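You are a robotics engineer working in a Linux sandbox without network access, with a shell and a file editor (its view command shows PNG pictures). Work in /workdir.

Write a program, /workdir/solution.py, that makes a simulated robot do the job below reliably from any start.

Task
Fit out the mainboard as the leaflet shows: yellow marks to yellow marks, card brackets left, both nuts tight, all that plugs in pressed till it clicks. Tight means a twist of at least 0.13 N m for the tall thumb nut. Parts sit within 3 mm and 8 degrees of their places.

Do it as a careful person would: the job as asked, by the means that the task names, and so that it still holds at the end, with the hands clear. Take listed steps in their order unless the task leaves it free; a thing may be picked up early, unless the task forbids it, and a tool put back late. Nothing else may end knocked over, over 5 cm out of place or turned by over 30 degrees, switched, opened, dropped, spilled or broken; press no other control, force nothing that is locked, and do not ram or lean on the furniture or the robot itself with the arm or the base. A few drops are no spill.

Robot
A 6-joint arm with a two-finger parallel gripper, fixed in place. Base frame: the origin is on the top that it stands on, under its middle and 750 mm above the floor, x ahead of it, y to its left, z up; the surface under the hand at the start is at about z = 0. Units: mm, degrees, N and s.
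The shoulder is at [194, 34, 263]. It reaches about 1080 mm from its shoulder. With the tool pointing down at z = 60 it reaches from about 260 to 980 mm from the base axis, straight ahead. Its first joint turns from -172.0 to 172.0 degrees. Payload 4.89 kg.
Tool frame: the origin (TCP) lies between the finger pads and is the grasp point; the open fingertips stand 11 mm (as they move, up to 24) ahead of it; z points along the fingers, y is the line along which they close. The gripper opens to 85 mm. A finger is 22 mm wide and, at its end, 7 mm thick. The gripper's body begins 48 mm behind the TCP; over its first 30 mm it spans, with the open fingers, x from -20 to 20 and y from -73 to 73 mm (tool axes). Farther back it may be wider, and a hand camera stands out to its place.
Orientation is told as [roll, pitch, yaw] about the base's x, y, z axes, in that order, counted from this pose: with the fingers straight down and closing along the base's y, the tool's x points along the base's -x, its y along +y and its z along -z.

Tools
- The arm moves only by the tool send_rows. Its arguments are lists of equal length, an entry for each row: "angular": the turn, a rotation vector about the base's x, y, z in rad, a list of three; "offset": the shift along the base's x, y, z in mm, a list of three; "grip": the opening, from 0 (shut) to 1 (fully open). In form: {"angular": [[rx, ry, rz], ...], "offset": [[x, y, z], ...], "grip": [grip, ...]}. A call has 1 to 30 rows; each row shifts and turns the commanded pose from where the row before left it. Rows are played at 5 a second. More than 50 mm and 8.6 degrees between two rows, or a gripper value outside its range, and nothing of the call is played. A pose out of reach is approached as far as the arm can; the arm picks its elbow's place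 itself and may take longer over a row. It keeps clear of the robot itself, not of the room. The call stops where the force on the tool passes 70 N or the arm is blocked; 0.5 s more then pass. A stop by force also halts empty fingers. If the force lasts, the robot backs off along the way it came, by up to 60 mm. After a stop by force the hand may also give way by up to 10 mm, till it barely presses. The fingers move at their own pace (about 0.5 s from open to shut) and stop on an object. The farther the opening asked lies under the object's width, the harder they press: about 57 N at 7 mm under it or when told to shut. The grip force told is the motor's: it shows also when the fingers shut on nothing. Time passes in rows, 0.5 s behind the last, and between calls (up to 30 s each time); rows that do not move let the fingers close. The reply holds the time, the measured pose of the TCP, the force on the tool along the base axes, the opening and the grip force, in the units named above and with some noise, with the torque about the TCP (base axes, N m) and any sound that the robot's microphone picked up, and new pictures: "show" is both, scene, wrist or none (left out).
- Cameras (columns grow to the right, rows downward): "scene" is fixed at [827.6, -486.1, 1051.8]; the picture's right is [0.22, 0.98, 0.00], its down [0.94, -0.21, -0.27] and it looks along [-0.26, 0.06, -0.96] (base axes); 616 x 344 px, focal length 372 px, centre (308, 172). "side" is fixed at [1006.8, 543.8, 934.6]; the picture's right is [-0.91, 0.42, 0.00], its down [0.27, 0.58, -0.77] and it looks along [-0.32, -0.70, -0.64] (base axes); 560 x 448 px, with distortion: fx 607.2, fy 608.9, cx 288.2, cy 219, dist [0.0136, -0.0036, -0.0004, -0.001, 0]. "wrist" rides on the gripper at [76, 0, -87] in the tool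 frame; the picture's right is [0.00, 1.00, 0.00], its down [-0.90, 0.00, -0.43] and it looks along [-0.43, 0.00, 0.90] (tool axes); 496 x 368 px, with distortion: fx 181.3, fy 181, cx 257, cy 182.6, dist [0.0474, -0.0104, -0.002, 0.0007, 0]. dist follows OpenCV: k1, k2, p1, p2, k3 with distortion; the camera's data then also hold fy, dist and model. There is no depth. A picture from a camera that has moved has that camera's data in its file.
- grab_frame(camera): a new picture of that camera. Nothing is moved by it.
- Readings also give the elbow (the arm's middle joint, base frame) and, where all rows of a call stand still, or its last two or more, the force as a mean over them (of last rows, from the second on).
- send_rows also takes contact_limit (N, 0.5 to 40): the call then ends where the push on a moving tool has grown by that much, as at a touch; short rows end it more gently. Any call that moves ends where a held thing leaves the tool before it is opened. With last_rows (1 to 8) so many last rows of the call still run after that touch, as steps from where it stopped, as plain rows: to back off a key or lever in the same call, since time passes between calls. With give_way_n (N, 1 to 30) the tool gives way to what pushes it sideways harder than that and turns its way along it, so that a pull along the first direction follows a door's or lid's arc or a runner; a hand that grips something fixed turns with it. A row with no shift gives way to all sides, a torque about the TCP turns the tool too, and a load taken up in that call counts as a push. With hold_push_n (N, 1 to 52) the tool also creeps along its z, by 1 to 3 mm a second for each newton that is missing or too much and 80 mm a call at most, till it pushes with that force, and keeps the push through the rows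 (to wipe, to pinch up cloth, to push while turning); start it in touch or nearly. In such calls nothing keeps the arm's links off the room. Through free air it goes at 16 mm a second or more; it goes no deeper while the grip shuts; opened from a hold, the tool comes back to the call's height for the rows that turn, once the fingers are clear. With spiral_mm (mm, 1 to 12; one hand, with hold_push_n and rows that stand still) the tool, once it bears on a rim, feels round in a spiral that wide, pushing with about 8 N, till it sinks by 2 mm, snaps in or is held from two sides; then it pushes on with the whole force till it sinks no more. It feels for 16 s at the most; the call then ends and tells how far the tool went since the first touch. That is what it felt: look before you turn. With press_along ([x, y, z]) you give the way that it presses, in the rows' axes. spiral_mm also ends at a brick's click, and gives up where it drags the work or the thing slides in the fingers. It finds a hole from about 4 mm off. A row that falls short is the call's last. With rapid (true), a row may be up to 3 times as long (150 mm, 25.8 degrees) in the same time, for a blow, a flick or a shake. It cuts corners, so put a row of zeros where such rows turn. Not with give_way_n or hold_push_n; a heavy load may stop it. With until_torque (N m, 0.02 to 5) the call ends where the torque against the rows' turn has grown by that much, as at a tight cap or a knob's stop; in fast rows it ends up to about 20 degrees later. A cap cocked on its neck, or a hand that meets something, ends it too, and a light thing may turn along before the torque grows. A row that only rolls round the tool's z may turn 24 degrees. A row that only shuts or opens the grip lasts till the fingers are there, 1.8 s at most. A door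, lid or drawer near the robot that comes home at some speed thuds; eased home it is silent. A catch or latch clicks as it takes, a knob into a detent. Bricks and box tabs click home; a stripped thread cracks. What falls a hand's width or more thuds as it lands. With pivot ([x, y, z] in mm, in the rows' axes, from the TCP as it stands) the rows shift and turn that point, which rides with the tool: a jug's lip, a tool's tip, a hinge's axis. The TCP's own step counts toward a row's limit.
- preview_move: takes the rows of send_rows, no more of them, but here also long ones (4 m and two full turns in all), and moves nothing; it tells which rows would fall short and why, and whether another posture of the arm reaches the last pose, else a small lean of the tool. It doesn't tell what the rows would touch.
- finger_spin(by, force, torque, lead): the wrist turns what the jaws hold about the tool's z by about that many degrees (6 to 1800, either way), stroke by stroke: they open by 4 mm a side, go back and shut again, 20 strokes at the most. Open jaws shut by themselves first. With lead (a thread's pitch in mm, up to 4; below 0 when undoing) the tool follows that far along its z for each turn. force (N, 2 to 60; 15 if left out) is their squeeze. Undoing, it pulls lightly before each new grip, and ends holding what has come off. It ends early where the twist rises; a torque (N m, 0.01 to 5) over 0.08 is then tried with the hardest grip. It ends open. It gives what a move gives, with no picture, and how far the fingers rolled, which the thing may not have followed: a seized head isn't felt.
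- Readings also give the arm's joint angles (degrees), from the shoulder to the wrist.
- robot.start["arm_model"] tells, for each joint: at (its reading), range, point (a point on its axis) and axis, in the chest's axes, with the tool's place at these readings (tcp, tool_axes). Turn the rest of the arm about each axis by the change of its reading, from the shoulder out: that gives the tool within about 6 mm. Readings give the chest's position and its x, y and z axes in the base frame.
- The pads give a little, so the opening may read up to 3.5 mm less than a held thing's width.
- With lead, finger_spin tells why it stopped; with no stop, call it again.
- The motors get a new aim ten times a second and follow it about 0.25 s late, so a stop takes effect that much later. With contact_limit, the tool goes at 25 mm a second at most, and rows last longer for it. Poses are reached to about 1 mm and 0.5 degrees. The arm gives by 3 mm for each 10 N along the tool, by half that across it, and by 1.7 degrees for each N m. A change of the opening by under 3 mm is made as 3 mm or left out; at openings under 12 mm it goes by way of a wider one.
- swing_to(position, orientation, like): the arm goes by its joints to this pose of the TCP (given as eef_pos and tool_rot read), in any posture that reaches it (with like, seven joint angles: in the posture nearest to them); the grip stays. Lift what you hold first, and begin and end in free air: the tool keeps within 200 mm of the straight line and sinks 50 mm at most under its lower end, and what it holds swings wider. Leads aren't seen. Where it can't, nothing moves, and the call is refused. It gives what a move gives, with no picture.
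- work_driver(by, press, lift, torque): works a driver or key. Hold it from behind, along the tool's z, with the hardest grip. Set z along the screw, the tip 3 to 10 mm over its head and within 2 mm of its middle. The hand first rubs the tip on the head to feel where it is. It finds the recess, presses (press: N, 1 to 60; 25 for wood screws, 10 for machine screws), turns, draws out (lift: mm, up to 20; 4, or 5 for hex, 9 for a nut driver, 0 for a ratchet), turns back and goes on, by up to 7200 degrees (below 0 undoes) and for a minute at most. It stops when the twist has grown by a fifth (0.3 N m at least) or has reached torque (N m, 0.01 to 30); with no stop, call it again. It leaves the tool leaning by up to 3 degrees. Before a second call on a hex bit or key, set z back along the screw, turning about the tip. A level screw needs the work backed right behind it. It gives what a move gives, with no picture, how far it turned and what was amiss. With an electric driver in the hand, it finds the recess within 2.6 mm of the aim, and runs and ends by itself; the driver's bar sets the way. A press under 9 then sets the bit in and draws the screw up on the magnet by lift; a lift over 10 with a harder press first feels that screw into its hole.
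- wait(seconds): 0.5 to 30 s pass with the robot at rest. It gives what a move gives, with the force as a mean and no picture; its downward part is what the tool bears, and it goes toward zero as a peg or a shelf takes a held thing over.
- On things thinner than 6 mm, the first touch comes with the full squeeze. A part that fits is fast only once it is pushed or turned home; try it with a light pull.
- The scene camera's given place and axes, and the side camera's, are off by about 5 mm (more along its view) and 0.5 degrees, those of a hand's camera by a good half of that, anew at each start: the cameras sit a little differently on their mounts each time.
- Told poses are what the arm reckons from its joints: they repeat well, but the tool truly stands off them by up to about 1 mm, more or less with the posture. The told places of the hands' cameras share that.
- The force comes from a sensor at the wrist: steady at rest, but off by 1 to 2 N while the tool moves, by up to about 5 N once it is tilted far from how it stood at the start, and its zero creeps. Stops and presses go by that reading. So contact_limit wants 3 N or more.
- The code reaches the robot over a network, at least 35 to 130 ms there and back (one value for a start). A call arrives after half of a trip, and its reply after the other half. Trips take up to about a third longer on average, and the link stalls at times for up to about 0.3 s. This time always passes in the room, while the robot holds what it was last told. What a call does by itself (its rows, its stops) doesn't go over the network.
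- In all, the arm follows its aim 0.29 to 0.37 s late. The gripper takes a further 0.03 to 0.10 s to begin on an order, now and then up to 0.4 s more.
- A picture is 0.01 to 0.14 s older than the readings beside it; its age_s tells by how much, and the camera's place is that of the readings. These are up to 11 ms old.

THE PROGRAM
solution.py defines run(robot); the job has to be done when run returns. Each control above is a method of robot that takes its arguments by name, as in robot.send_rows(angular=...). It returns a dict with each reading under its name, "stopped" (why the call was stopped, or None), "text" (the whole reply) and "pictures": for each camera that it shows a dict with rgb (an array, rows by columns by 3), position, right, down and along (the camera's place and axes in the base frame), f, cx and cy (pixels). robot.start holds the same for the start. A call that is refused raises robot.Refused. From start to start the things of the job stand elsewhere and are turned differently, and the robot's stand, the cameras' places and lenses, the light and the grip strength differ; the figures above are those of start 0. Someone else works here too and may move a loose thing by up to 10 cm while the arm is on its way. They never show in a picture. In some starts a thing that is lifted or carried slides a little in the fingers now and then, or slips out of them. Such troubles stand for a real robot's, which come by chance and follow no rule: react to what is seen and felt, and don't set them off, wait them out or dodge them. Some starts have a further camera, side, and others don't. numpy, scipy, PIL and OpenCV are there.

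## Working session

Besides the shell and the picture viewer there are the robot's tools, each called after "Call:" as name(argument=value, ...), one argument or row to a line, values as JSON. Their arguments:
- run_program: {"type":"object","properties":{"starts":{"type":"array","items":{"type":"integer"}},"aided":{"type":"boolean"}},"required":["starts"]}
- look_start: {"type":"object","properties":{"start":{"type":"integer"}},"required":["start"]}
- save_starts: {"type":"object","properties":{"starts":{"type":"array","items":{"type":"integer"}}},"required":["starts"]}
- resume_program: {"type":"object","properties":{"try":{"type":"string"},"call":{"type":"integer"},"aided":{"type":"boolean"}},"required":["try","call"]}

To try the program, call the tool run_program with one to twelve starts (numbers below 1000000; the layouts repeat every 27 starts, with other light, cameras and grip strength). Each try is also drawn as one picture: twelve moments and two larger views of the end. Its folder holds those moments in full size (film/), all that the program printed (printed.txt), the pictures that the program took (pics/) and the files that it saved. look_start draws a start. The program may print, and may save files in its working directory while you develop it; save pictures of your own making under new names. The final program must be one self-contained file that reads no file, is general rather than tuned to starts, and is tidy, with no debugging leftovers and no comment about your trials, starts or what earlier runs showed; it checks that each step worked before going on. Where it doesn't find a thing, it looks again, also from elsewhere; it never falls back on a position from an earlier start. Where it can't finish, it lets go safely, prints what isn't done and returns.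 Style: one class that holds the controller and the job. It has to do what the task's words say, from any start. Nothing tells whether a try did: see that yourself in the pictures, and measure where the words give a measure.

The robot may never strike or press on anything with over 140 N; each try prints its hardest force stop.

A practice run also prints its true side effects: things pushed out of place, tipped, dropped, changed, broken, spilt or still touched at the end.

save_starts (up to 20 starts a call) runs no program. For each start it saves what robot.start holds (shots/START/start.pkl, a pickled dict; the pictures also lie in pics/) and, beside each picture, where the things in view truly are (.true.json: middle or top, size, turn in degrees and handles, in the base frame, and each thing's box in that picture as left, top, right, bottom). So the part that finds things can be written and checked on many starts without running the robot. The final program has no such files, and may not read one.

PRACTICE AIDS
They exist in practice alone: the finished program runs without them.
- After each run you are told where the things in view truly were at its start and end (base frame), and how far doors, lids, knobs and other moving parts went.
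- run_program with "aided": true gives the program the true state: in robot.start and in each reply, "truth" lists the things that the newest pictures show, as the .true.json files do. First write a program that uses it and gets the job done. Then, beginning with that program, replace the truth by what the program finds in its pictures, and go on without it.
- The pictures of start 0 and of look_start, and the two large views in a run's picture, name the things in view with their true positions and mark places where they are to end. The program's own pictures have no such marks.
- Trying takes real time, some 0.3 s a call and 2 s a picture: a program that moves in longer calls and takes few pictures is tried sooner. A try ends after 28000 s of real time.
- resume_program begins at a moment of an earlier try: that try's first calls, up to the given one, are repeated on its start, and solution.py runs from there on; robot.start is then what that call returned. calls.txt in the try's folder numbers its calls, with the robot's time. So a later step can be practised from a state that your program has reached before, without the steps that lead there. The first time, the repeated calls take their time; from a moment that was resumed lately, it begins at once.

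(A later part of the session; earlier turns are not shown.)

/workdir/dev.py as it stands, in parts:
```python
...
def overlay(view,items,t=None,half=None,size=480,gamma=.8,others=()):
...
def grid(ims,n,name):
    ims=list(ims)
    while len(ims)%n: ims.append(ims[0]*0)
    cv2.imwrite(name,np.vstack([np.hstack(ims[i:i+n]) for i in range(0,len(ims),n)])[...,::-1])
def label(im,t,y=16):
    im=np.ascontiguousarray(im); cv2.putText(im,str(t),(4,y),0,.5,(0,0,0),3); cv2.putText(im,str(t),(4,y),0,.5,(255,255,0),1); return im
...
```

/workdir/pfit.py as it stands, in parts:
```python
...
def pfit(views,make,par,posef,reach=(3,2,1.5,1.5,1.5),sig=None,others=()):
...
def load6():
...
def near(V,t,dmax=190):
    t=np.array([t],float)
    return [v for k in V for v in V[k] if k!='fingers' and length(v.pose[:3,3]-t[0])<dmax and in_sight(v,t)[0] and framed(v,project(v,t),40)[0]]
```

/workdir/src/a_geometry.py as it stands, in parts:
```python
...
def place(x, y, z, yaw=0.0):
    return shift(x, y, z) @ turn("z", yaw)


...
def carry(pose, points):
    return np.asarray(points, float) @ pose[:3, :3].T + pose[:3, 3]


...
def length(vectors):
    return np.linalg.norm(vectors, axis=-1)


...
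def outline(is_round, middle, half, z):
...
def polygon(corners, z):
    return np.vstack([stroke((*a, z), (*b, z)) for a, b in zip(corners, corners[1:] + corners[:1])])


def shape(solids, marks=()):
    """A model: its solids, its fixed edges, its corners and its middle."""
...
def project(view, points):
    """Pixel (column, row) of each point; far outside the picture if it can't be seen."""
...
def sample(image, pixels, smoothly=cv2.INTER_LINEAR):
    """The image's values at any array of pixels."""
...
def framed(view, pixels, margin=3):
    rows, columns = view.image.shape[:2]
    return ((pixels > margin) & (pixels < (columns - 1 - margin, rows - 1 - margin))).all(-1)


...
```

View /workdir/v/leaf.png

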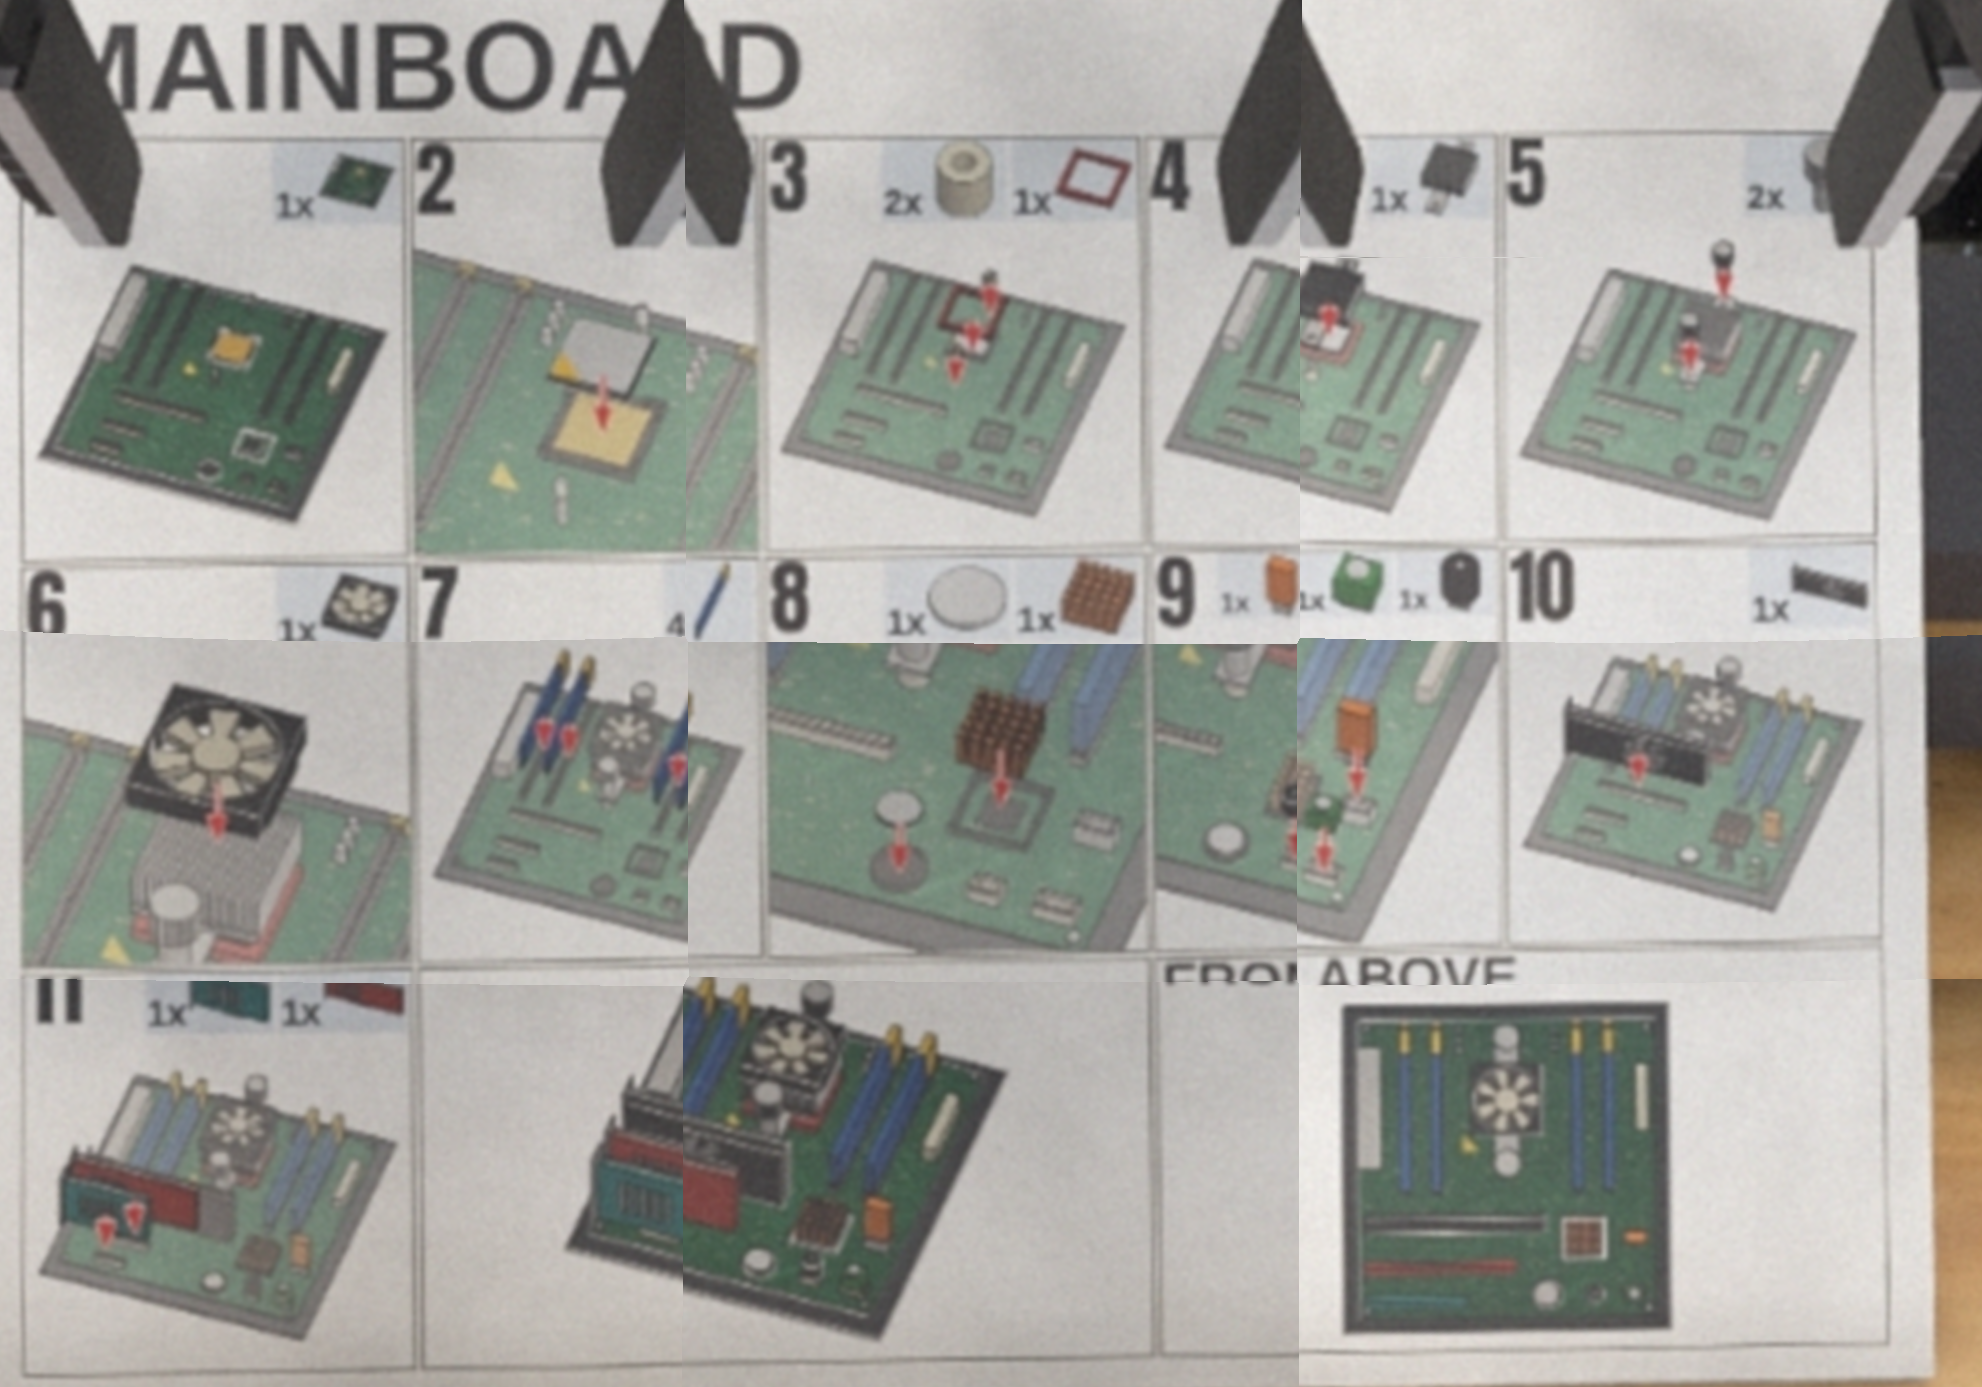

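```bash
cd /workdir && ls v shots/6 shots/6/pics && cat m1.py m2.py ba.py ba1.py && python up.py 2>&1 | head -3; cat up.py; cat shots/6/pics/*scene.true.json | head -c 5000
```

```text
shots/6:
pics
start.pkl

shots/6/pics:
000_scene.json
000_scene.png
000_scene.true.json
000_side.json
000_side.png
000_side.true.json
000_wrist.json
000_wrist.png
000_wrist.true.json

v:
a.png
b.png
c.png
leaf.png
m0.png
m1.png
m2.png
m3.png
m4.png
from pfit import *
V=load6(); ims=[]
def go(name,t,make,par,posef,dmax=175,n=2,**k):
    vs=near(V,t,dmax); print(name,len(vs),end=' ')
    m,T=pfit(vs,make,par,posef,**k)
    vs.sort(key=lambda v:length(v.pose[:3,3]-t))
    for v in (vs[0],vs[len(vs)//2])[:n]: ims.append(label(overlay(v,[(m,T)]),name))
    return m,T
flat=lambda p:place(p.x,p.y,0,p.a)
if __name__=='__main__':
  go('cpu',[661,-729,26],lambda p:shape([box(p.w,p.w,p.z0,p.z1),box(p.w2,p.w2,p.z1,p.z2)],[polygon([(-p.t0,-p.t0),(-p.t0+p.t,-p.t0),(-p.t0,-p.t0+p.t)],p.z2)]),dict(x=661,y=-729,a=180,w=38,w2=36,z0=24,z1=25.6,z2=28.5,t0=17.5,t=13),flat)
  go('frame',[661,-670,27],lambda p:shape([box(p.w,p.d,p.z0,p.z1,bore=(p.b,p.c))]),dict(x=661,y=-670,a=90,w=56,d=56,b=44,c=44,z0=24,z1=31),flat)
  go('cell',[661,-607,25],lambda p:shape([rod(p.w,p.z0,p.z1)]),dict(x=661,y=-607,a=0,w=20,z0=24,z1=27.2),flat)
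  go('sink',[731,-490,25],lambda p:shape([box(p.w,p.d,p.z0,p.z1),box(p.tw,p.tl,p.t0,p.t1)],[outline(True,(0,s*p.h),(p.r,),p.t1) for s in(1,-1)]),dict(x=731,y=-490,a=180,w=56,d=56,z0=12,z1=38,tw=20,tl=124,t0=11,t1=14,h=52,r=3.3),flat)
  go('fan',[731,-350,25],lambda p:shape([box(p.w,p.w,p.z0,p.z1)]+[box(2,p.sl,p.s0,p.z0,x=s*p.sx) for s in(1,-1)],[outline(True,(0,0),(p.r,),p.z1),outline(True,(0,0),(p.h,),p.zh)]),dict(x=731,y=-350,a=90,w=60,z0=12,z1=27,sl=44,s0=6,sx=29.5,r=28,h=10.5,zh=26),flat)
  go('spacer',[646,-231,13],lambda p:shape([rod(p.w,p.z0,p.z1,bore=p.b)]),dict(x=646,y=-231,a=0,w=14,z0=6,z1=19,b=6),flat,dmax=200)
  go('nutup',[726,-120,40],lambda p:shape([rod(p.s,p.z0,p.z1),rod(p.w,p.z1,p.z2)]),dict(x=726,y=-120,a=0,s=11,w=20,z0=14,z1=40,z2=56),flat,reach=(8,6,4,3,2,1.5,1.5),sig=dict(x=5,y=5))
  go('boot',[636,-85,40],lambda p:shape([box(p.w,p.d,p.z0,p.z1)]),dict(x=636,y=-85,a=90,w=18,d=9,z0=25,z1=58),flat)
  grid(ims,4,'v/a.png')
from m1 import *
lying=lambda p:place(p.x,p.y,p.z,p.a)@turn('y',90+p.b)@turn('z',p.c)
go('switch',[671,-128,13],lambda p:shape([box(p.pw,p.pd,-p.h/2-p.ph,-p.h/2),box(p.w,p.d,-p.h/2,p.h/2),rod(p.bd,p.h/2,p.h/2+p.bh)]),dict(x=671.4,y=-126,z=13,a=83,b=0,c=90,w=16,d=14,h=13,pw=13,pd=5,ph=7,bd=9,bh=2),lying,dmax=200,reach=(4,3,2,1.5,1.5))
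best=None
for c in (0,30,60,90,120,150):
  ims_=len(ims)
  go('beeper',[390,-98,13],lambda p:shape([box(p.pw,p.pd,-p.h/2-p.ph,-p.h/2),rod(p.w,-p.h/2,p.h/2)]),dict(x=393,y=-95,z=13.5,a=48,b=0,c=c,w=15,h=14,pw=8,pd=5,ph=7),lying,dmax=200,reach=(4,3,2,1.5,1.5),sig=dict(c=20,a=5),n=1 if c in(0,60) else 0)
go('cooler',[605,65,18],lambda p:shape([box(p.w,p.w,p.z0,p.z1)],[outline(False,(i*p.s,j*p.s),np.array([p.q,p.q])/2,p.z1) for i in range(-2,3) for j in range(-2,3)]),dict(x=605,y=64,a=45,w=30,z0=6,z1=22,s=6.5,q=4),flat,reach=(6,4,3,2,1.5,1.5),sig=dict(a=10,s=.3,q=.5))
go('ram',[501,-119,40],lambda p:shape([s for k in range(4) for s in (box(p.w,p.l-p.ye,p.z0,p.z1,x=k*p.s,y=-p.ye/2),box(p.w,p.ye,p.z0,p.z1,x=k*p.s,y=p.l/2-p.ye/2))]),dict(x=501,y=-157,a=90,w=7,l=133,z0=21,z1=50,s=38,ye=22),flat,dmax=200)
for name,x,y,l,w0,w1,lean_ in (('gfx',446,-701,152,-11,1,1),('snd',502,-713,126,-5,3,3),('net',557,-733,87,-5,3,3)):
  go(name,[x,y,60],lambda p:shape([box(p.x1-p.x0,p.w,p.z0,p.z1,x=(p.x0+p.x1)/2),box(p.p1-p.p0,1.6,p.z1,p.z2,x=(p.p0+p.p1)/2,y=p.py),box(1,p.bw,p.b0,p.b1,x=p.bx,y=p.by)]),
    dict(x=x-(2 if w0>-6 else 0),a=90,t=0,x0=-l/2+2,x1=l/2,w=w1-w0,z0=12,z1=62,p0=-l/2+2,p1=l/2-2,z2=65,py=0 if w0>-6 else 5,bw=18,b0=12,b1=76,bx=-l/2+.5,by=-2 if w0>-6 else 0),lambda p:place(p.x,y,14,p.a)@turn('x',p.t),dmax=220,reach=(8,6,4,3,2,1.5,1.5),sig=dict(t=3,z0=4,z1=4,z2=4,b0=4,x=3))
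grid(ims,5,'v/a.png')
from sheet import *
from scipy.spatial import cKDTree
from scipy.spatial.transform import Rotation as Rot
from scipy.optimize import least_squares
from scipy import ndimage as ndi
def camR(p):
    R=np.array([p['right'],p['down'],p['along']]).T; u,s,v=np.linalg.svd(R); return u@v
def adj(p,d):
    R=camR(p); q=dict(p); q['position']=np.array(p['position'])+R@d[:3]; R=R@Rot.from_rotvec(np.array(d[3:6])/100).as_matrix()
    q['right'],q['down'],q['along']=R.T; return q
def specks(p,c,z,res=0.4,half=122):
    im=ortho(p,c[0]-half,c[0]+half,c[1]-half,c[1]+half,z,res).astype(np.float32)
    r=im[...,0]
    d=cv2.GaussianBlur(r,(0,0),1.1/res)-cv2.GaussianBlur(r,(0,0),2.2/res)
    bg=cv2.medianBlur(im.astype(np.uint8),21).astype(np.float32)
    green=(bg[...,1]>bg[...,0]+12)&(bg[...,1]>bg[...,2]+5)
    green=ndi.minimum_filter(green,int(4/res))
    m=(d==ndi.maximum_filter(d,int(4/res)))&(d>4)&green
    I,J=np.nonzero(m[2:-2,2:-2]);I+=2;J+=2
    di=(d[I+1,J]-d[I-1,J])/2/(2*d[I,J]-d[I+1,J]-d[I-1,J]); dj=(d[I,J+1]-d[I,J-1])/2/(2*d[I,J]-d[I,J+1]-d[I,J-1])
    return np.stack([c[0]-half+(I+di)*res,c[1]-half+(J+dj)*res,np.full(len(I),z)],1),d[I,J]
def onplane(p,uv,z):
    d=ray(p,uv); return p['position']+d*((z-p['position'][2])/d[:,2:])
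from ba import *
L=pickle.load(open('runs/005_start6/log.pkl','rb'))
B=[o['pictures']['wrist'] for t,o in L if t[0] in('board','boardhi')]
UV=[]
for p in B:
    P,w=specks(p,(546,-400),22); uv=proj(p,P); k=(uv[:,0]>30)&(uv[:,0]<466)&(uv[:,1]>5)&(uv[:,1]<260)&(w>6); UV.append(uv[k])
def pts(d,z): return [onplane(adj(p,d),uv,z)[:,:2] for p,uv in zip(B,UV)]
def score(d,z,r=1.2):
    t=cKDTree(np.vstack(pts(d,z))); return t.count_neighbors(t,r)
best=sorted([(score(np.array([a,b,0,0,0,0]),z),a,b,z) for a in np.arange(-4,4.1,1) for b in np.arange(-4,4.1,1) for z in np.arange(18,28,1.)])[::-1]
print(best[:4])
_,a,b,z=best[0]; d=np.array([a,b,0,0,0,0.])
for r in (1.5,1.0,.8):
    P=pts(d,z); A=np.vstack(P); vi=np.concatenate([[i]*len(q) for i,q in enumerate(P)]); uv=np.vstack(UV)
    t=cKDTree(A); n=np.array([len(x) for x in t.query_ball_point(A,r)]); lab=-np.ones(len(A),int); k=0
    for i in np.argsort(-n):
        if lab[i]>=0 or n[i]<5: continue
        c=A[t.query_ball_point(A[i],r)].mean(0); j=[q for q in t.query_ball_point(c,r) if lab[q]<0]
        if len(j)>=5: lab[j]=k;k+=1
    ok=lab>=0
    def res(x,per=None):
        A=np.vstack([onplane(adj(adj(p,x[:6]),per[i]) if per is not None else adj(p,x[:6]),u,x[6])[:,:2] for i,(p,u) in enumerate(zip(B,UV))])[ok]
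        l=lab[ok]; M=np.stack([np.bincount(l,A[:,i])/np.bincount(l) for i in (0,1)],1)
        res.M=M
        return (A-M[l]).ravel()
    s=least_squares(lambda x:np.r_[res(x),x[2]*.1],np.r_[d,z],loss='soft_l1',f_scale=.2); d=s.x[:6]; z=s.x[6]
    e=res(s.x).reshape(-1,2); print(k,ok.sum(),s.x.round(2),e.std(0))
for i in range(len(B)): print(i,e[vi[ok]==i].mean(0).round(2),e[vi[ok]==i].std(0).round(2),B[i]['age_s'])
s2=least_squares(lambda y:np.r_[res(s.x,y.reshape(-1,6)),y*.3],np.zeros(6*len(B)),loss='soft_l1',f_scale=.2)
e=res(s.x,s2.x.reshape(-1,6)); print(e.std(),np.median(np.abs(e))); print(s2.x.reshape(-1,6).round(2))
pickle.dump((d,z,s2.x.reshape(-1,6),res.M,np.bincount(lab[ok])),open('cal6.pkl','wb'))
Traceback (most recent call last):
  File "/workdir/up.py", line 3, in <module>
    im=cv2.imread(sys.argv[1]); s=float(sys.argv[3])
import sys, cv2
# up.py in out scale [x0 y0 x1 y1]
im=cv2.imread(sys.argv[1]); s=float(sys.argv[3])
if len(sys.argv)>4:
    x0,y0,x1,y1=map(int,sys.argv[4:8]); im=im[y0:y1,x0:x1]
cv2.imwrite(sys.argv[2],cv2.resize(im,None,fx=s,fy=s,interpolation=cv2.INTER_CUBIC))
{"time_s": 0.0, "things": [{"name": "mainboard", "centre": [546.0, -400.0, 28.0], "size": [270.0, 270.0, 44.0], "yaw": 90.0, "tilt": 0, "foot_top_z": [6.0, 50.0], "box": [233, 100, 387, 248]}, {"name": "processor", "centre": [661.0, -729.0, 26.0], "size": [38.0, 38.0, 4.0], "yaw": -180.0, "tilt": 0, "foot_top_z": [24.0, 29.0], "box": [154, 138, 176, 158]}, {"name": "socket frame", "centre": [661.0, -670.0, 27.0], "size": [56.0, 56.0, 7.0], "yaw": 90.0, "tilt": 0, "foot_top_z": [24.0, 31.0], "box": [169, 143, 203, 174]}, {"name": "heat sink", "centre": [731.0, -490.0, 22.0], "size": [56.0, 124.0, 32.0], "yaw": -180.0, "tilt": 0, "foot_top_z": [6.0, 38.0], "box": [213, 202, 264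, 237]}, {"name": "spacer", "centre": [392.0, -191.0, 13.0], "size": [14.0, 14.0, 13.0], "yaw": 153.0, "tilt": 0, "foot_top_z": [6.0, 19.0], "box": [415, 151, 422, 158]}, {"name": "spacer", "centre": [646.0, -231.0, 13.0], "size": [14.0, 14.0, 13.0], "yaw": -70.0, "tilt": 0, "foot_top_z": [6.0, 19.0], "box": [354, 237, 361, 245]}, {"name": "memory stick", "centre": [501.0, -157.0, 32.0], "size": [7.0, 133.0, 36.0], "yaw": 90.0, "tilt": 0, "foot_top_z": [14.0, 50.0], "box": [401, 171, 430, 225]}, {"name": "memory stick", "centre": [501.0, -119.0, 32.0], "size": [7.0, 133.0, 36.0], "yaw": 90.0, "tilt": 0, "foot_top_z": [14.0, 50.0], "box": [417, 179, 445, 233]}, {"name": "memory stick", "centre": [501.0, -81.0, 32.0], "size": [7.0, 133.0, 36.0], "yaw": 90.0, "tilt": 0, "foot_top_z": [14.0, 50.0], "box": [432, 186, 461, 241]}, {"name": "memory stick", "centre": [501.0, -43.0, 32.0], "size": [7.0, 133.0, 36.0], "yaw": 90.0, "tilt": 0, "foot_top_z": [14.0, 50.0], "box": [448, 193, 477, 249]}, {"name": "graphics card", "centre": [446.0, -701.0, 52.0], "size": [152.0, 18.0, 76.0], "yaw": 90.0, "tilt": 1, "foot_top_z": [14.0, 90.0], "box": [188, 52, 250, 96]}, {"name": "sound card", "centre": [502.0, -713.0, 52.0], "size": [126.0, 18.0, 76.0], "yaw": 90.0, "tilt": 3, "foot_top_z": [13.0, 90.0], "box": [175, 71, 230, 108]}, {"name": "network card", "centre": [557.0, -733.0, 52.0], "size": [87.0, 18.0, 76.0], "yaw": 90.0, "tilt": 3, "foot_top_z": [13.0, 90.0], "box": [162, 89, 204, 119]}, {"name": "beeper", "centre": [390.0, -98.0, 13.0], "size": [15.0, 15.0, 21.0], "yaw": 138.0, "tilt": 91, "foot_top_z": [5.0, 22.0], "box": [452, 166, 460, 176]}, {"name": "power switch", "centre": [671.0, -128.0, 13.0], "size": [16.0, 14.0, 22.0], "yaw": 173.0, "tilt": 90, "foot_top_z": [6.0, 20.0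], "box": [389, 267, 400, 278]}, {"name": "boot stick", "centre": [636.0, -85.0, 36.0], "size": [18.0, 9.0, 44.0], "yaw": 90.0, "tilt": 0, "foot_top_z": [14.0, 58.0], "box": [416, 262, 427, 270]}]}
```

```bash
cd /workdir && python -c "
import cv2,numpy as np
ims=[cv2.resize(cv2.imread(f'shots/{s}/pics/000_side.png'),None,fx=1.6,fy=1.6,interpolation=cv2.INTER_CUBIC) for s in (6,1,14,25)]
cv2.imwrite('v/a.png',np.vstack([np.hstack(ims[:2]),np.hstack(ims[2:])]))"
```

```text
(no output)
```

View /workdir/v/a.png

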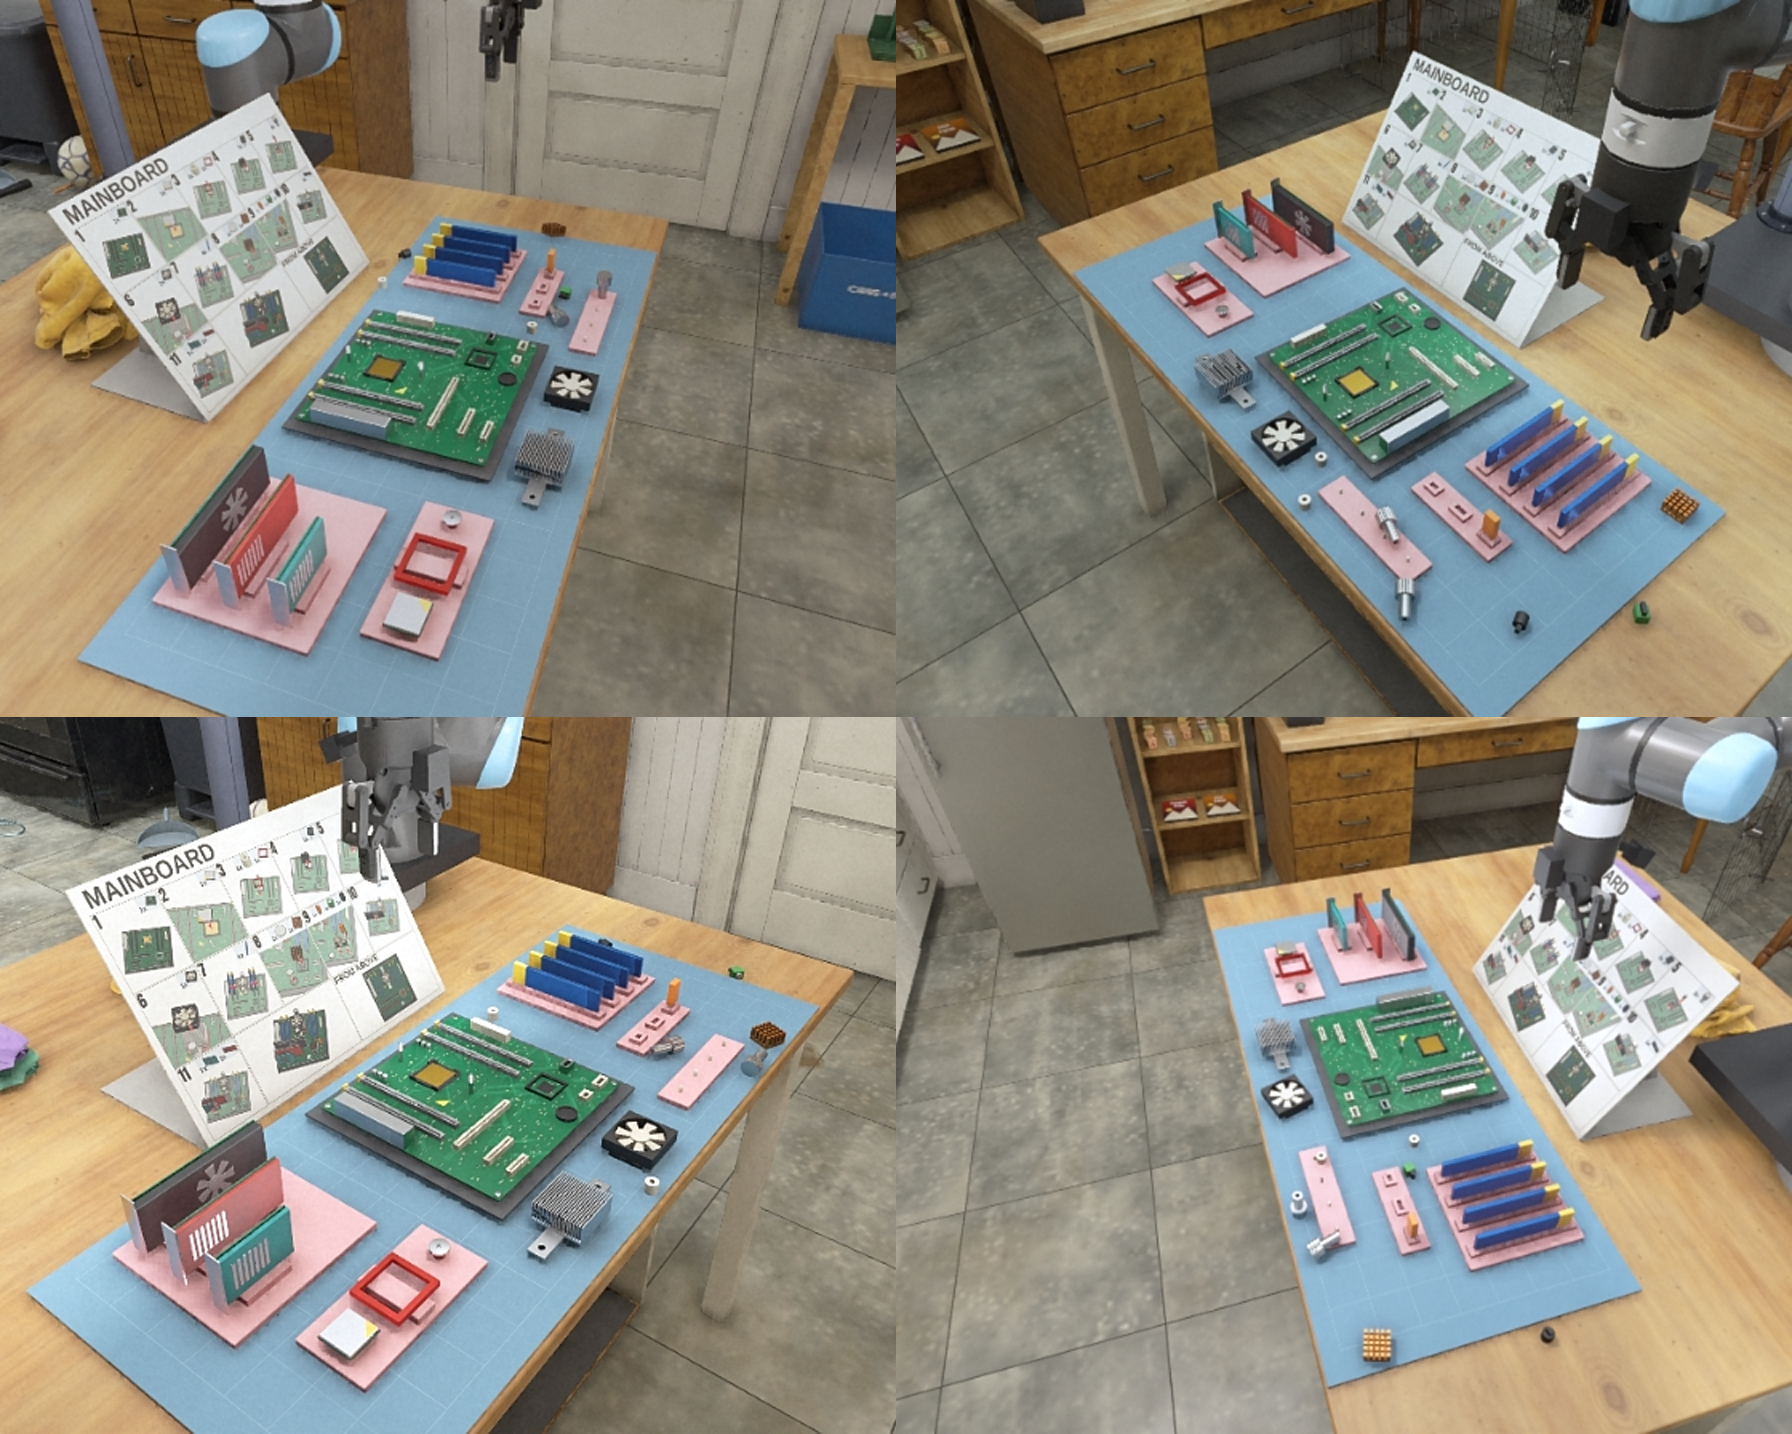

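```bash
cd /workdir && cat > m3.py <<'E'
from pfit import *
V=load6()
B0=place(546,-400,0,90)
def orth(v,T,x0,x1,y0,y1,z,res):
    X,Y=np.meshgrid(np.arange(x0,x1,res),np.arange(y1,y0,-res)); P=carry(T,np.stack([X,Y,X*0+z],-1))
    im=sample(v.image,project(v,P),cv2.INTER_CUBIC)
    uv=project(v,P); ok=framed(v,uv)&((uv[...,1]<208)|((np.abs(uv[...,0]-257)<58)&(uv[...,1]<280)))
    d=P-v.pose[:3,3]
    return im,ok,np.degrees(np.arctan2(np.hypot(d[...,0],d[...,1]),-d[...,2])),length(d)
def medo(vs,T,x0,x1,y0,y1,z,res,ml=45,md=260):
    S=[]
    for v in vs:
        im,ok,l,d=orth(v,T,x0,x1,y0,y1,z,res); im[~ok|(l>ml)|(d>md)]=np.nan; S.append(im)
    import warnings; warnings.simplefilter('ignore')
    return np.clip(np.nan_to_num(np.nanmedian(S,0)),0,255).astype(np.uint8)
def rule(im,x0,y1,res,st=10):
    im=im.copy()
    for a in range(-1000,1000,st):
        j=int(round((a-x0)/res)); i=int(round((y1-a)/res))
        if 0<=i<im.shape[0]: cv2.line(im,(0,i),(8,i),(255,255,0)); cv2.putText(im,str(a),(9,i+4),0,.4,(255,255,0))
        if 0<=j<im.shape[1]: cv2.line(im,(j,0),(j,8),(255,255,0)); cv2.putText(im,str(a),(j-10,20),0,.4,(255,255,0))
    return im
if __name__=='__main__':
    print({k:len(v) for k,v in V.items()})
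    im=medo(V['board']+V['boardhi'],B0,-140,140,-140,140,26,.2)
    cv2.imwrite('v/a.png',rule(im,-140,140,.2)[...,::-1])
E
python m3.py
```

```text
{'boardhi': 4, 'board': 16, 'sink': 4, 'cpu': 4, 'cell': 4, 'cards': 4, 'fan': 4, 'nuts': 4, 'switch': 4, 'cooler': 4, 'ram': 4, 'beeper': 4, 'tboard': 5, 'low': 7, 'lowram': 2, 'lowcards': 4, 'lowplug': 2, 'lowbeep': 2, 'lowb': 2, 'fingers': 6}
```

View /workdir/v/a.png

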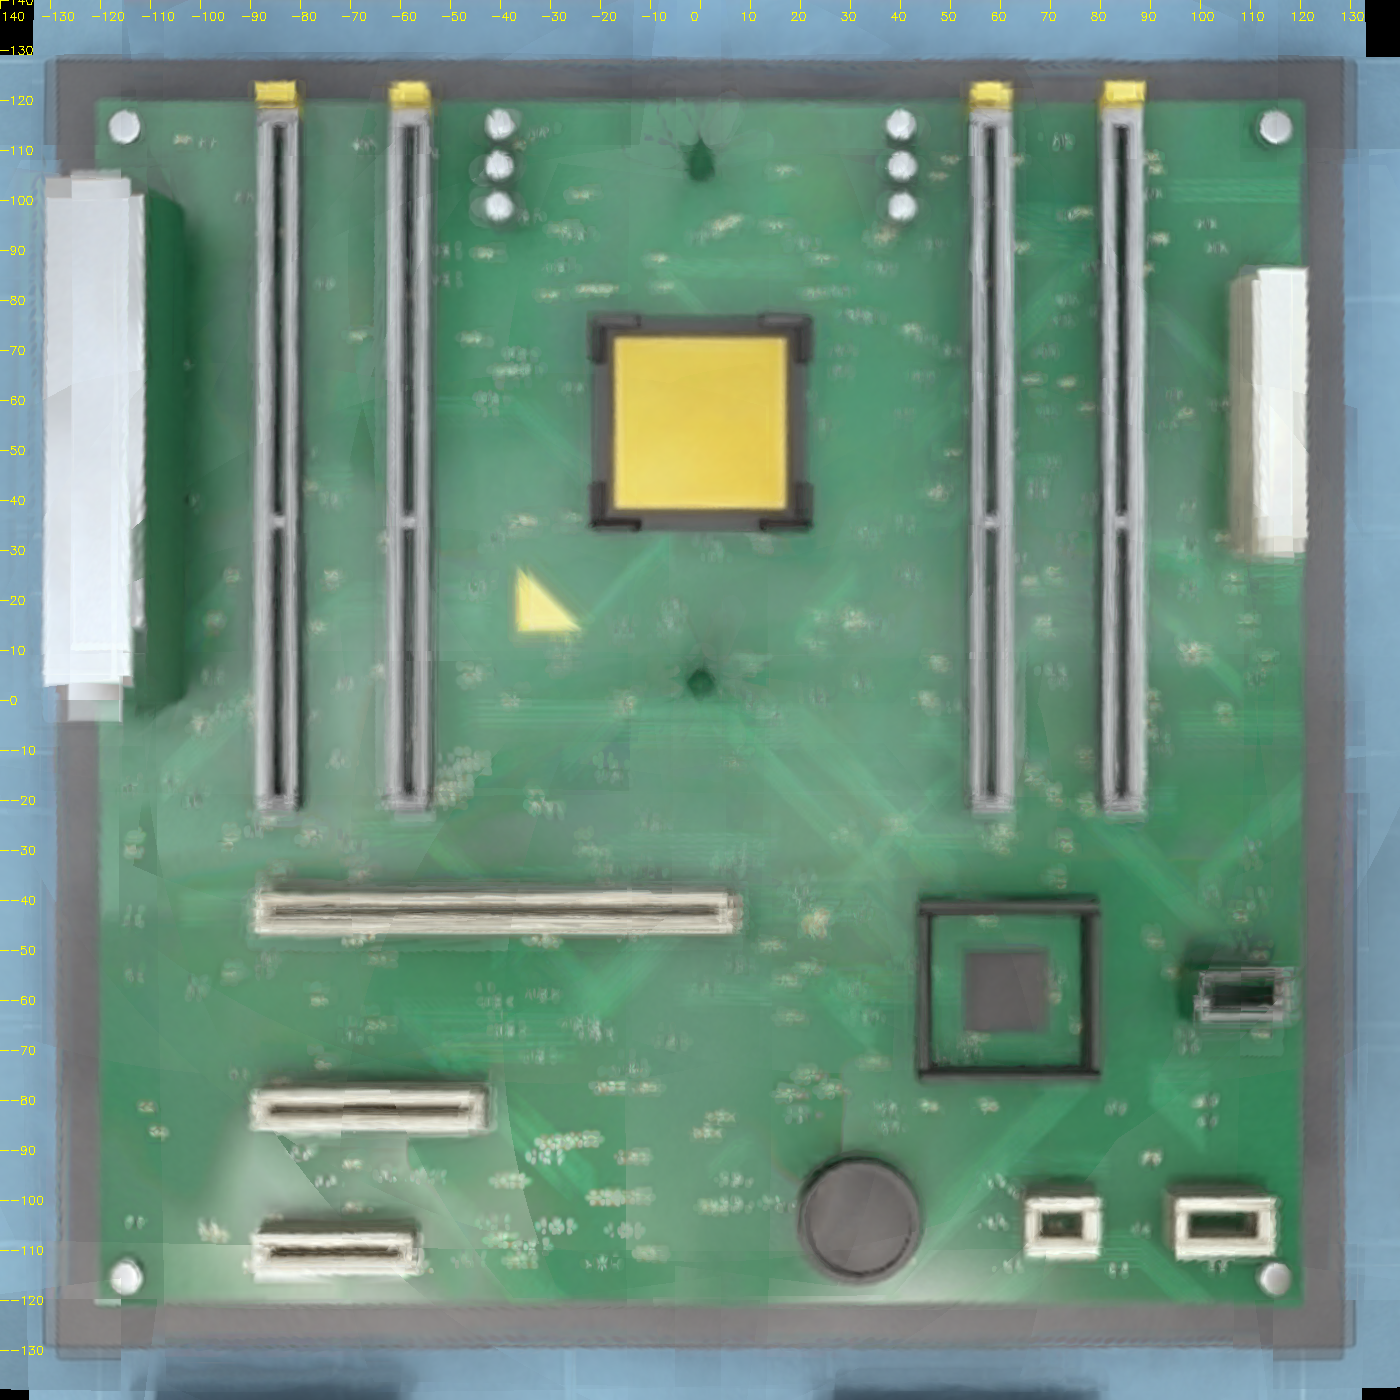

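```bash
cd /workdir && cat > m4.py <<'E'
from m3 import *
ims=[]
def go(name,t,make,par,dmax=185,n=2,B=None,posef=None,half=None,**k):
    B=B0 if B is None else B
    t=carry(B,t); vs=near(V,t,dmax); print(name,len(vs),end=' ')
    m,T=pfit(vs,make,par,posef or (lambda p:B),**k)
    vs.sort(key=lambda v:length(v.pose[:3,3]-t))
    low=min(vs,key=lambda v:(v.pose[2,3]-t[2])/length(v.pose[:3,3]-t))
    for v in (vs[0],low)[:n]: ims.append(label(overlay(v,[(m,T)],half=half),name))
    return m,T
if __name__=='__main__':
  vs=V['board']+V['boardhi']+V['tboard']
  m,T=pfit(vs,lambda p:shape([box(p.tw,p.tw,p.t0,p.t1),box(p.w,p.w,p.z0,p.z1)]),dict(x=546,y=-400,a=90,tw=270,t0=6,t1=12,w=244,z0=21,z1=22.7),lambda p:place(p.x,p.y,0,p.a),reach=(5,4,3,2,1.5,1.5))
  B0[:]=T
  go('pad',[0,56,26],lambda p:shape([box(p.w,p.w,p.z0,p.z1,p.x,p.y)],[outline(False,(p.x,p.y),(p.g/2,p.g/2),p.zg)]+[polygon([(p.x+i*a,p.y+j*b) for a,b in((p.o,p.o),(p.o,p.e),(p.i,p.e),(p.i,p.i),(p.e,p.i),(p.e,p.o))],p.zt) for i in(1,-1) for j in(1,-1)]),dict(x=0,y=56,w=44,z0=22.7,z1=26,g=35,zg=26,o=22,i=19.3,e=12,zt=29))
  go('tri',[-32,18,23],lambda p:shape([box(1,1,0,1,-32,18)],[polygon([(p.x,p.y),(p.x+p.l,p.y),(p.x,p.y+p.l)],p.z)]),dict(x=-37,y=14,l=13,z=22.9),n=0)
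  for x in(-85,-58.5,58.5,85):
    go('ram',[x,50,29],lambda p:shape([box(p.w,p.l,p.z0,p.z1,p.x,p.y,bore=(p.bw,p.bl)),box(p.yw,p.yl,p.z0,p.yz,p.x,p.yy)]),dict(x=x,y=48,w=8.5,l=140,z0=22.7,z1=29,bw=3,bl=135,yw=8,yl=4,yz=29,yy=121),n=2*(x==85),dmax=220,half=40)
  for x,y,l in((-41,-42,97),(-66,-82,47),(-73,-110,32)):
    go('pci',[x,y,31],lambda p:shape([box(p.l,p.w,p.z0,p.z1,p.x,p.y,bore=(p.bl,p.bw))]),dict(x=x,y=y,w=8.5,l=l,z0=22.7,z1=31,bw=3,bl=l-6),n=2*(y==-82),dmax=200,reach=(5,4,3,2,1.5,1.5),sig=dict(z1=4))
  go('chip',[62,-58,26],lambda p:shape([box(p.w,p.w,p.z0,p.z1,p.x,p.y,bore=(p.b,p.b)),box(p.c,p.c,p.z0,p.zc,p.x,p.y)]),dict(x=62,y=-58,w=36,b=31,z0=22.7,z1=27,c=16.5,zc=24.5))
  go('cell',[32,-104,26],lambda p:shape([rod(p.w,p.z0,p.z1,p.x,p.y,bore=p.b)]),dict(x=32,y=-104,w=24.5,b=21,z0=22.7,z1=27))
  for n_,x,y,l,w in(('usb',108,-58,18,10),('beep',72,-104,14,11),('sw',104,-104,19,11)):
    go(n_,[x,y,31],lambda p:shape([box(p.l,p.w,p.z0,p.z1,p.x,p.y,bore=(p.bl,p.bw))]),dict(x=x,y=y,w=w,l=l,z0=22.7,z1=31,bw=w-5,bl=l-5),dmax=200,reach=(4,3,2,1.5,1.5),sig=dict(z1=4))
  for y in(4,108):
    go('stud',[0,y,40],lambda p:shape([rod(p.w,22.7,p.z1,p.x,p.y)]),dict(x=0,y=y,w=4,z1=50),n=2*(y==4),dmax=200)
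  go('io',[-112,52,40],lambda p:shape([box(p.w,p.l,22.7,p.z1,p.x,p.y)]),dict(x=-112,y=52,w=18,l=98,z1=42),reach=(9,7,5,3,2,1.5),sig=dict(z1=6,x=4,w=4),dmax=230,n=1)
  go('pow',[112,55,34],lambda p:shape([box(p.w,p.l,22.7,p.z1,p.x,p.y)]),dict(x=111,y=56,w=10,l=54,z1=35),reach=(9,7,5,3,2,1.5),sig=dict(z1=6,x=4,w=4),dmax=230,n=1)
  go('caps',[40,107,30],lambda p:shape([rod(p.w,22.7,p.z1,p.x,p.y+k*p.s) for k in(-1,0,1)]),dict(x=40,y=106,w=5,s=8,z1=29),sig=dict(z1=4),n=1)
  go('screw',[115,-115,24],lambda p:shape([rod(p.w,22.7,p.z1,p.x,p.y)]),dict(x=115,y=-115,w=6,z1=25),n=1)
  grid(ims,5,'v/a.png')
E
python m4.py
```

```text
score 0.68  x=546.44 y=-400.05 a=89.99 tw=269.46 t0=6.00(±2.0) t1=14.95 w=243.71 z0=21.00(±2.0) z1=22.63
pad 9 score 0.72  x=0.08 y=56.00 w=43.46 z0=23.37 z1=24.77 g=34.24 zg=25.66 o=21.55 i=18.95 e=11.98 zt=27.76
tri 12 score 0.88  x=-36.76 y=14.23 l=13.81 z=22.63
ram 10 score 0.62  x=-84.51 y=48.02 w=6.14 l=138.71 z0=20.57 z1=29.46 bw=3.49 bl=135.59(±0.3) yw=7.15 yl=4.20 yz=28.92(±0.3) yy=120.20
ram 15 score 0.70  x=-57.92 y=48.22 w=7.60 l=139.20 z0=22.30 z1=28.17 bw=1.92 bl=135.00(±2.0) yw=7.56 yl=3.66 yz=31.51 yy=119.44
ram 15 score 0.66  x=58.01 y=48.09 w=7.73 l=139.15 z0=22.34 z1=28.65 bw=1.99 bl=135.00(±2.0) yw=7.44 yl=3.67 yz=31.33 yy=119.44
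ram 9 score 0.62  x=84.45 y=48.65 w=6.00 l=140.04(±0.4) z0=20.47 z1=29.92 bw=3.94 bl=136.96(±0.3) yw=7.12 yl=3.73 yz=30.59(±0.4) yy=119.82
pci 14 score 0.71  x=-40.40 y=-41.93 w=7.81 l=95.47 z0=22.65 z1=29.51 bw=2.02 bl=91.00(±2.0)
pci 12 score 0.72  x=-65.38 y=-80.88 w=7.76 l=45.28 z0=22.63 z1=30.11 bw=0.02 bl=41.00(±2.0)
pci 12 score 0.68  x=-72.40 y=-108.72 w=7.84 l=31.33 z0=22.18 z1=29.89 bw=4.05 bl=25.39
chip 13 score 0.66  x=62.11 y=-57.94 w=36.16 b=32.83 z0=22.06 z1=26.64 c=17.95 zc=22.60
cell 13 score 0.61  x=32.13 y=-103.77 w=25.47 b=22.68 z0=24.23 z1=24.23
usb 8 score 0.68  x=105.98 y=-58.01 w=10.87 l=18.20 z0=22.57 z1=33.24 bw=7.44 bl=14.99
beep 10 score 0.66  x=72.08 y=-103.89 w=11.29 l=14.32 z0=22.46 z1=29.02 bw=6.78 bl=8.71
sw 10 score 0.65  x=103.98 y=-103.67 w=11.21 l=19.36 z0=22.44 z1=28.92 bw=5.55 bl=13.72
stud 7 score 0.75  x=0.08 y=3.90 w=4.83 z1=48.16
stud 4 score 0.61  x=0.07 y=107.96 w=4.92 z1=50.00(±2.0)
io 9 score 0.73  x=-112.75 y=49.86 w=17.36 l=99.27 z1=44.01
pow 8 score 0.81  x=111.83 y=57.38 w=9.84 l=54.73 z1=35.64
caps 7 score 0.68  x=40.01 y=105.85 w=5.35 s=8.01 z1=29.80
screw 8 score 0.70  x=115.93 y=-115.93 w=5.89 z1=23.96
```

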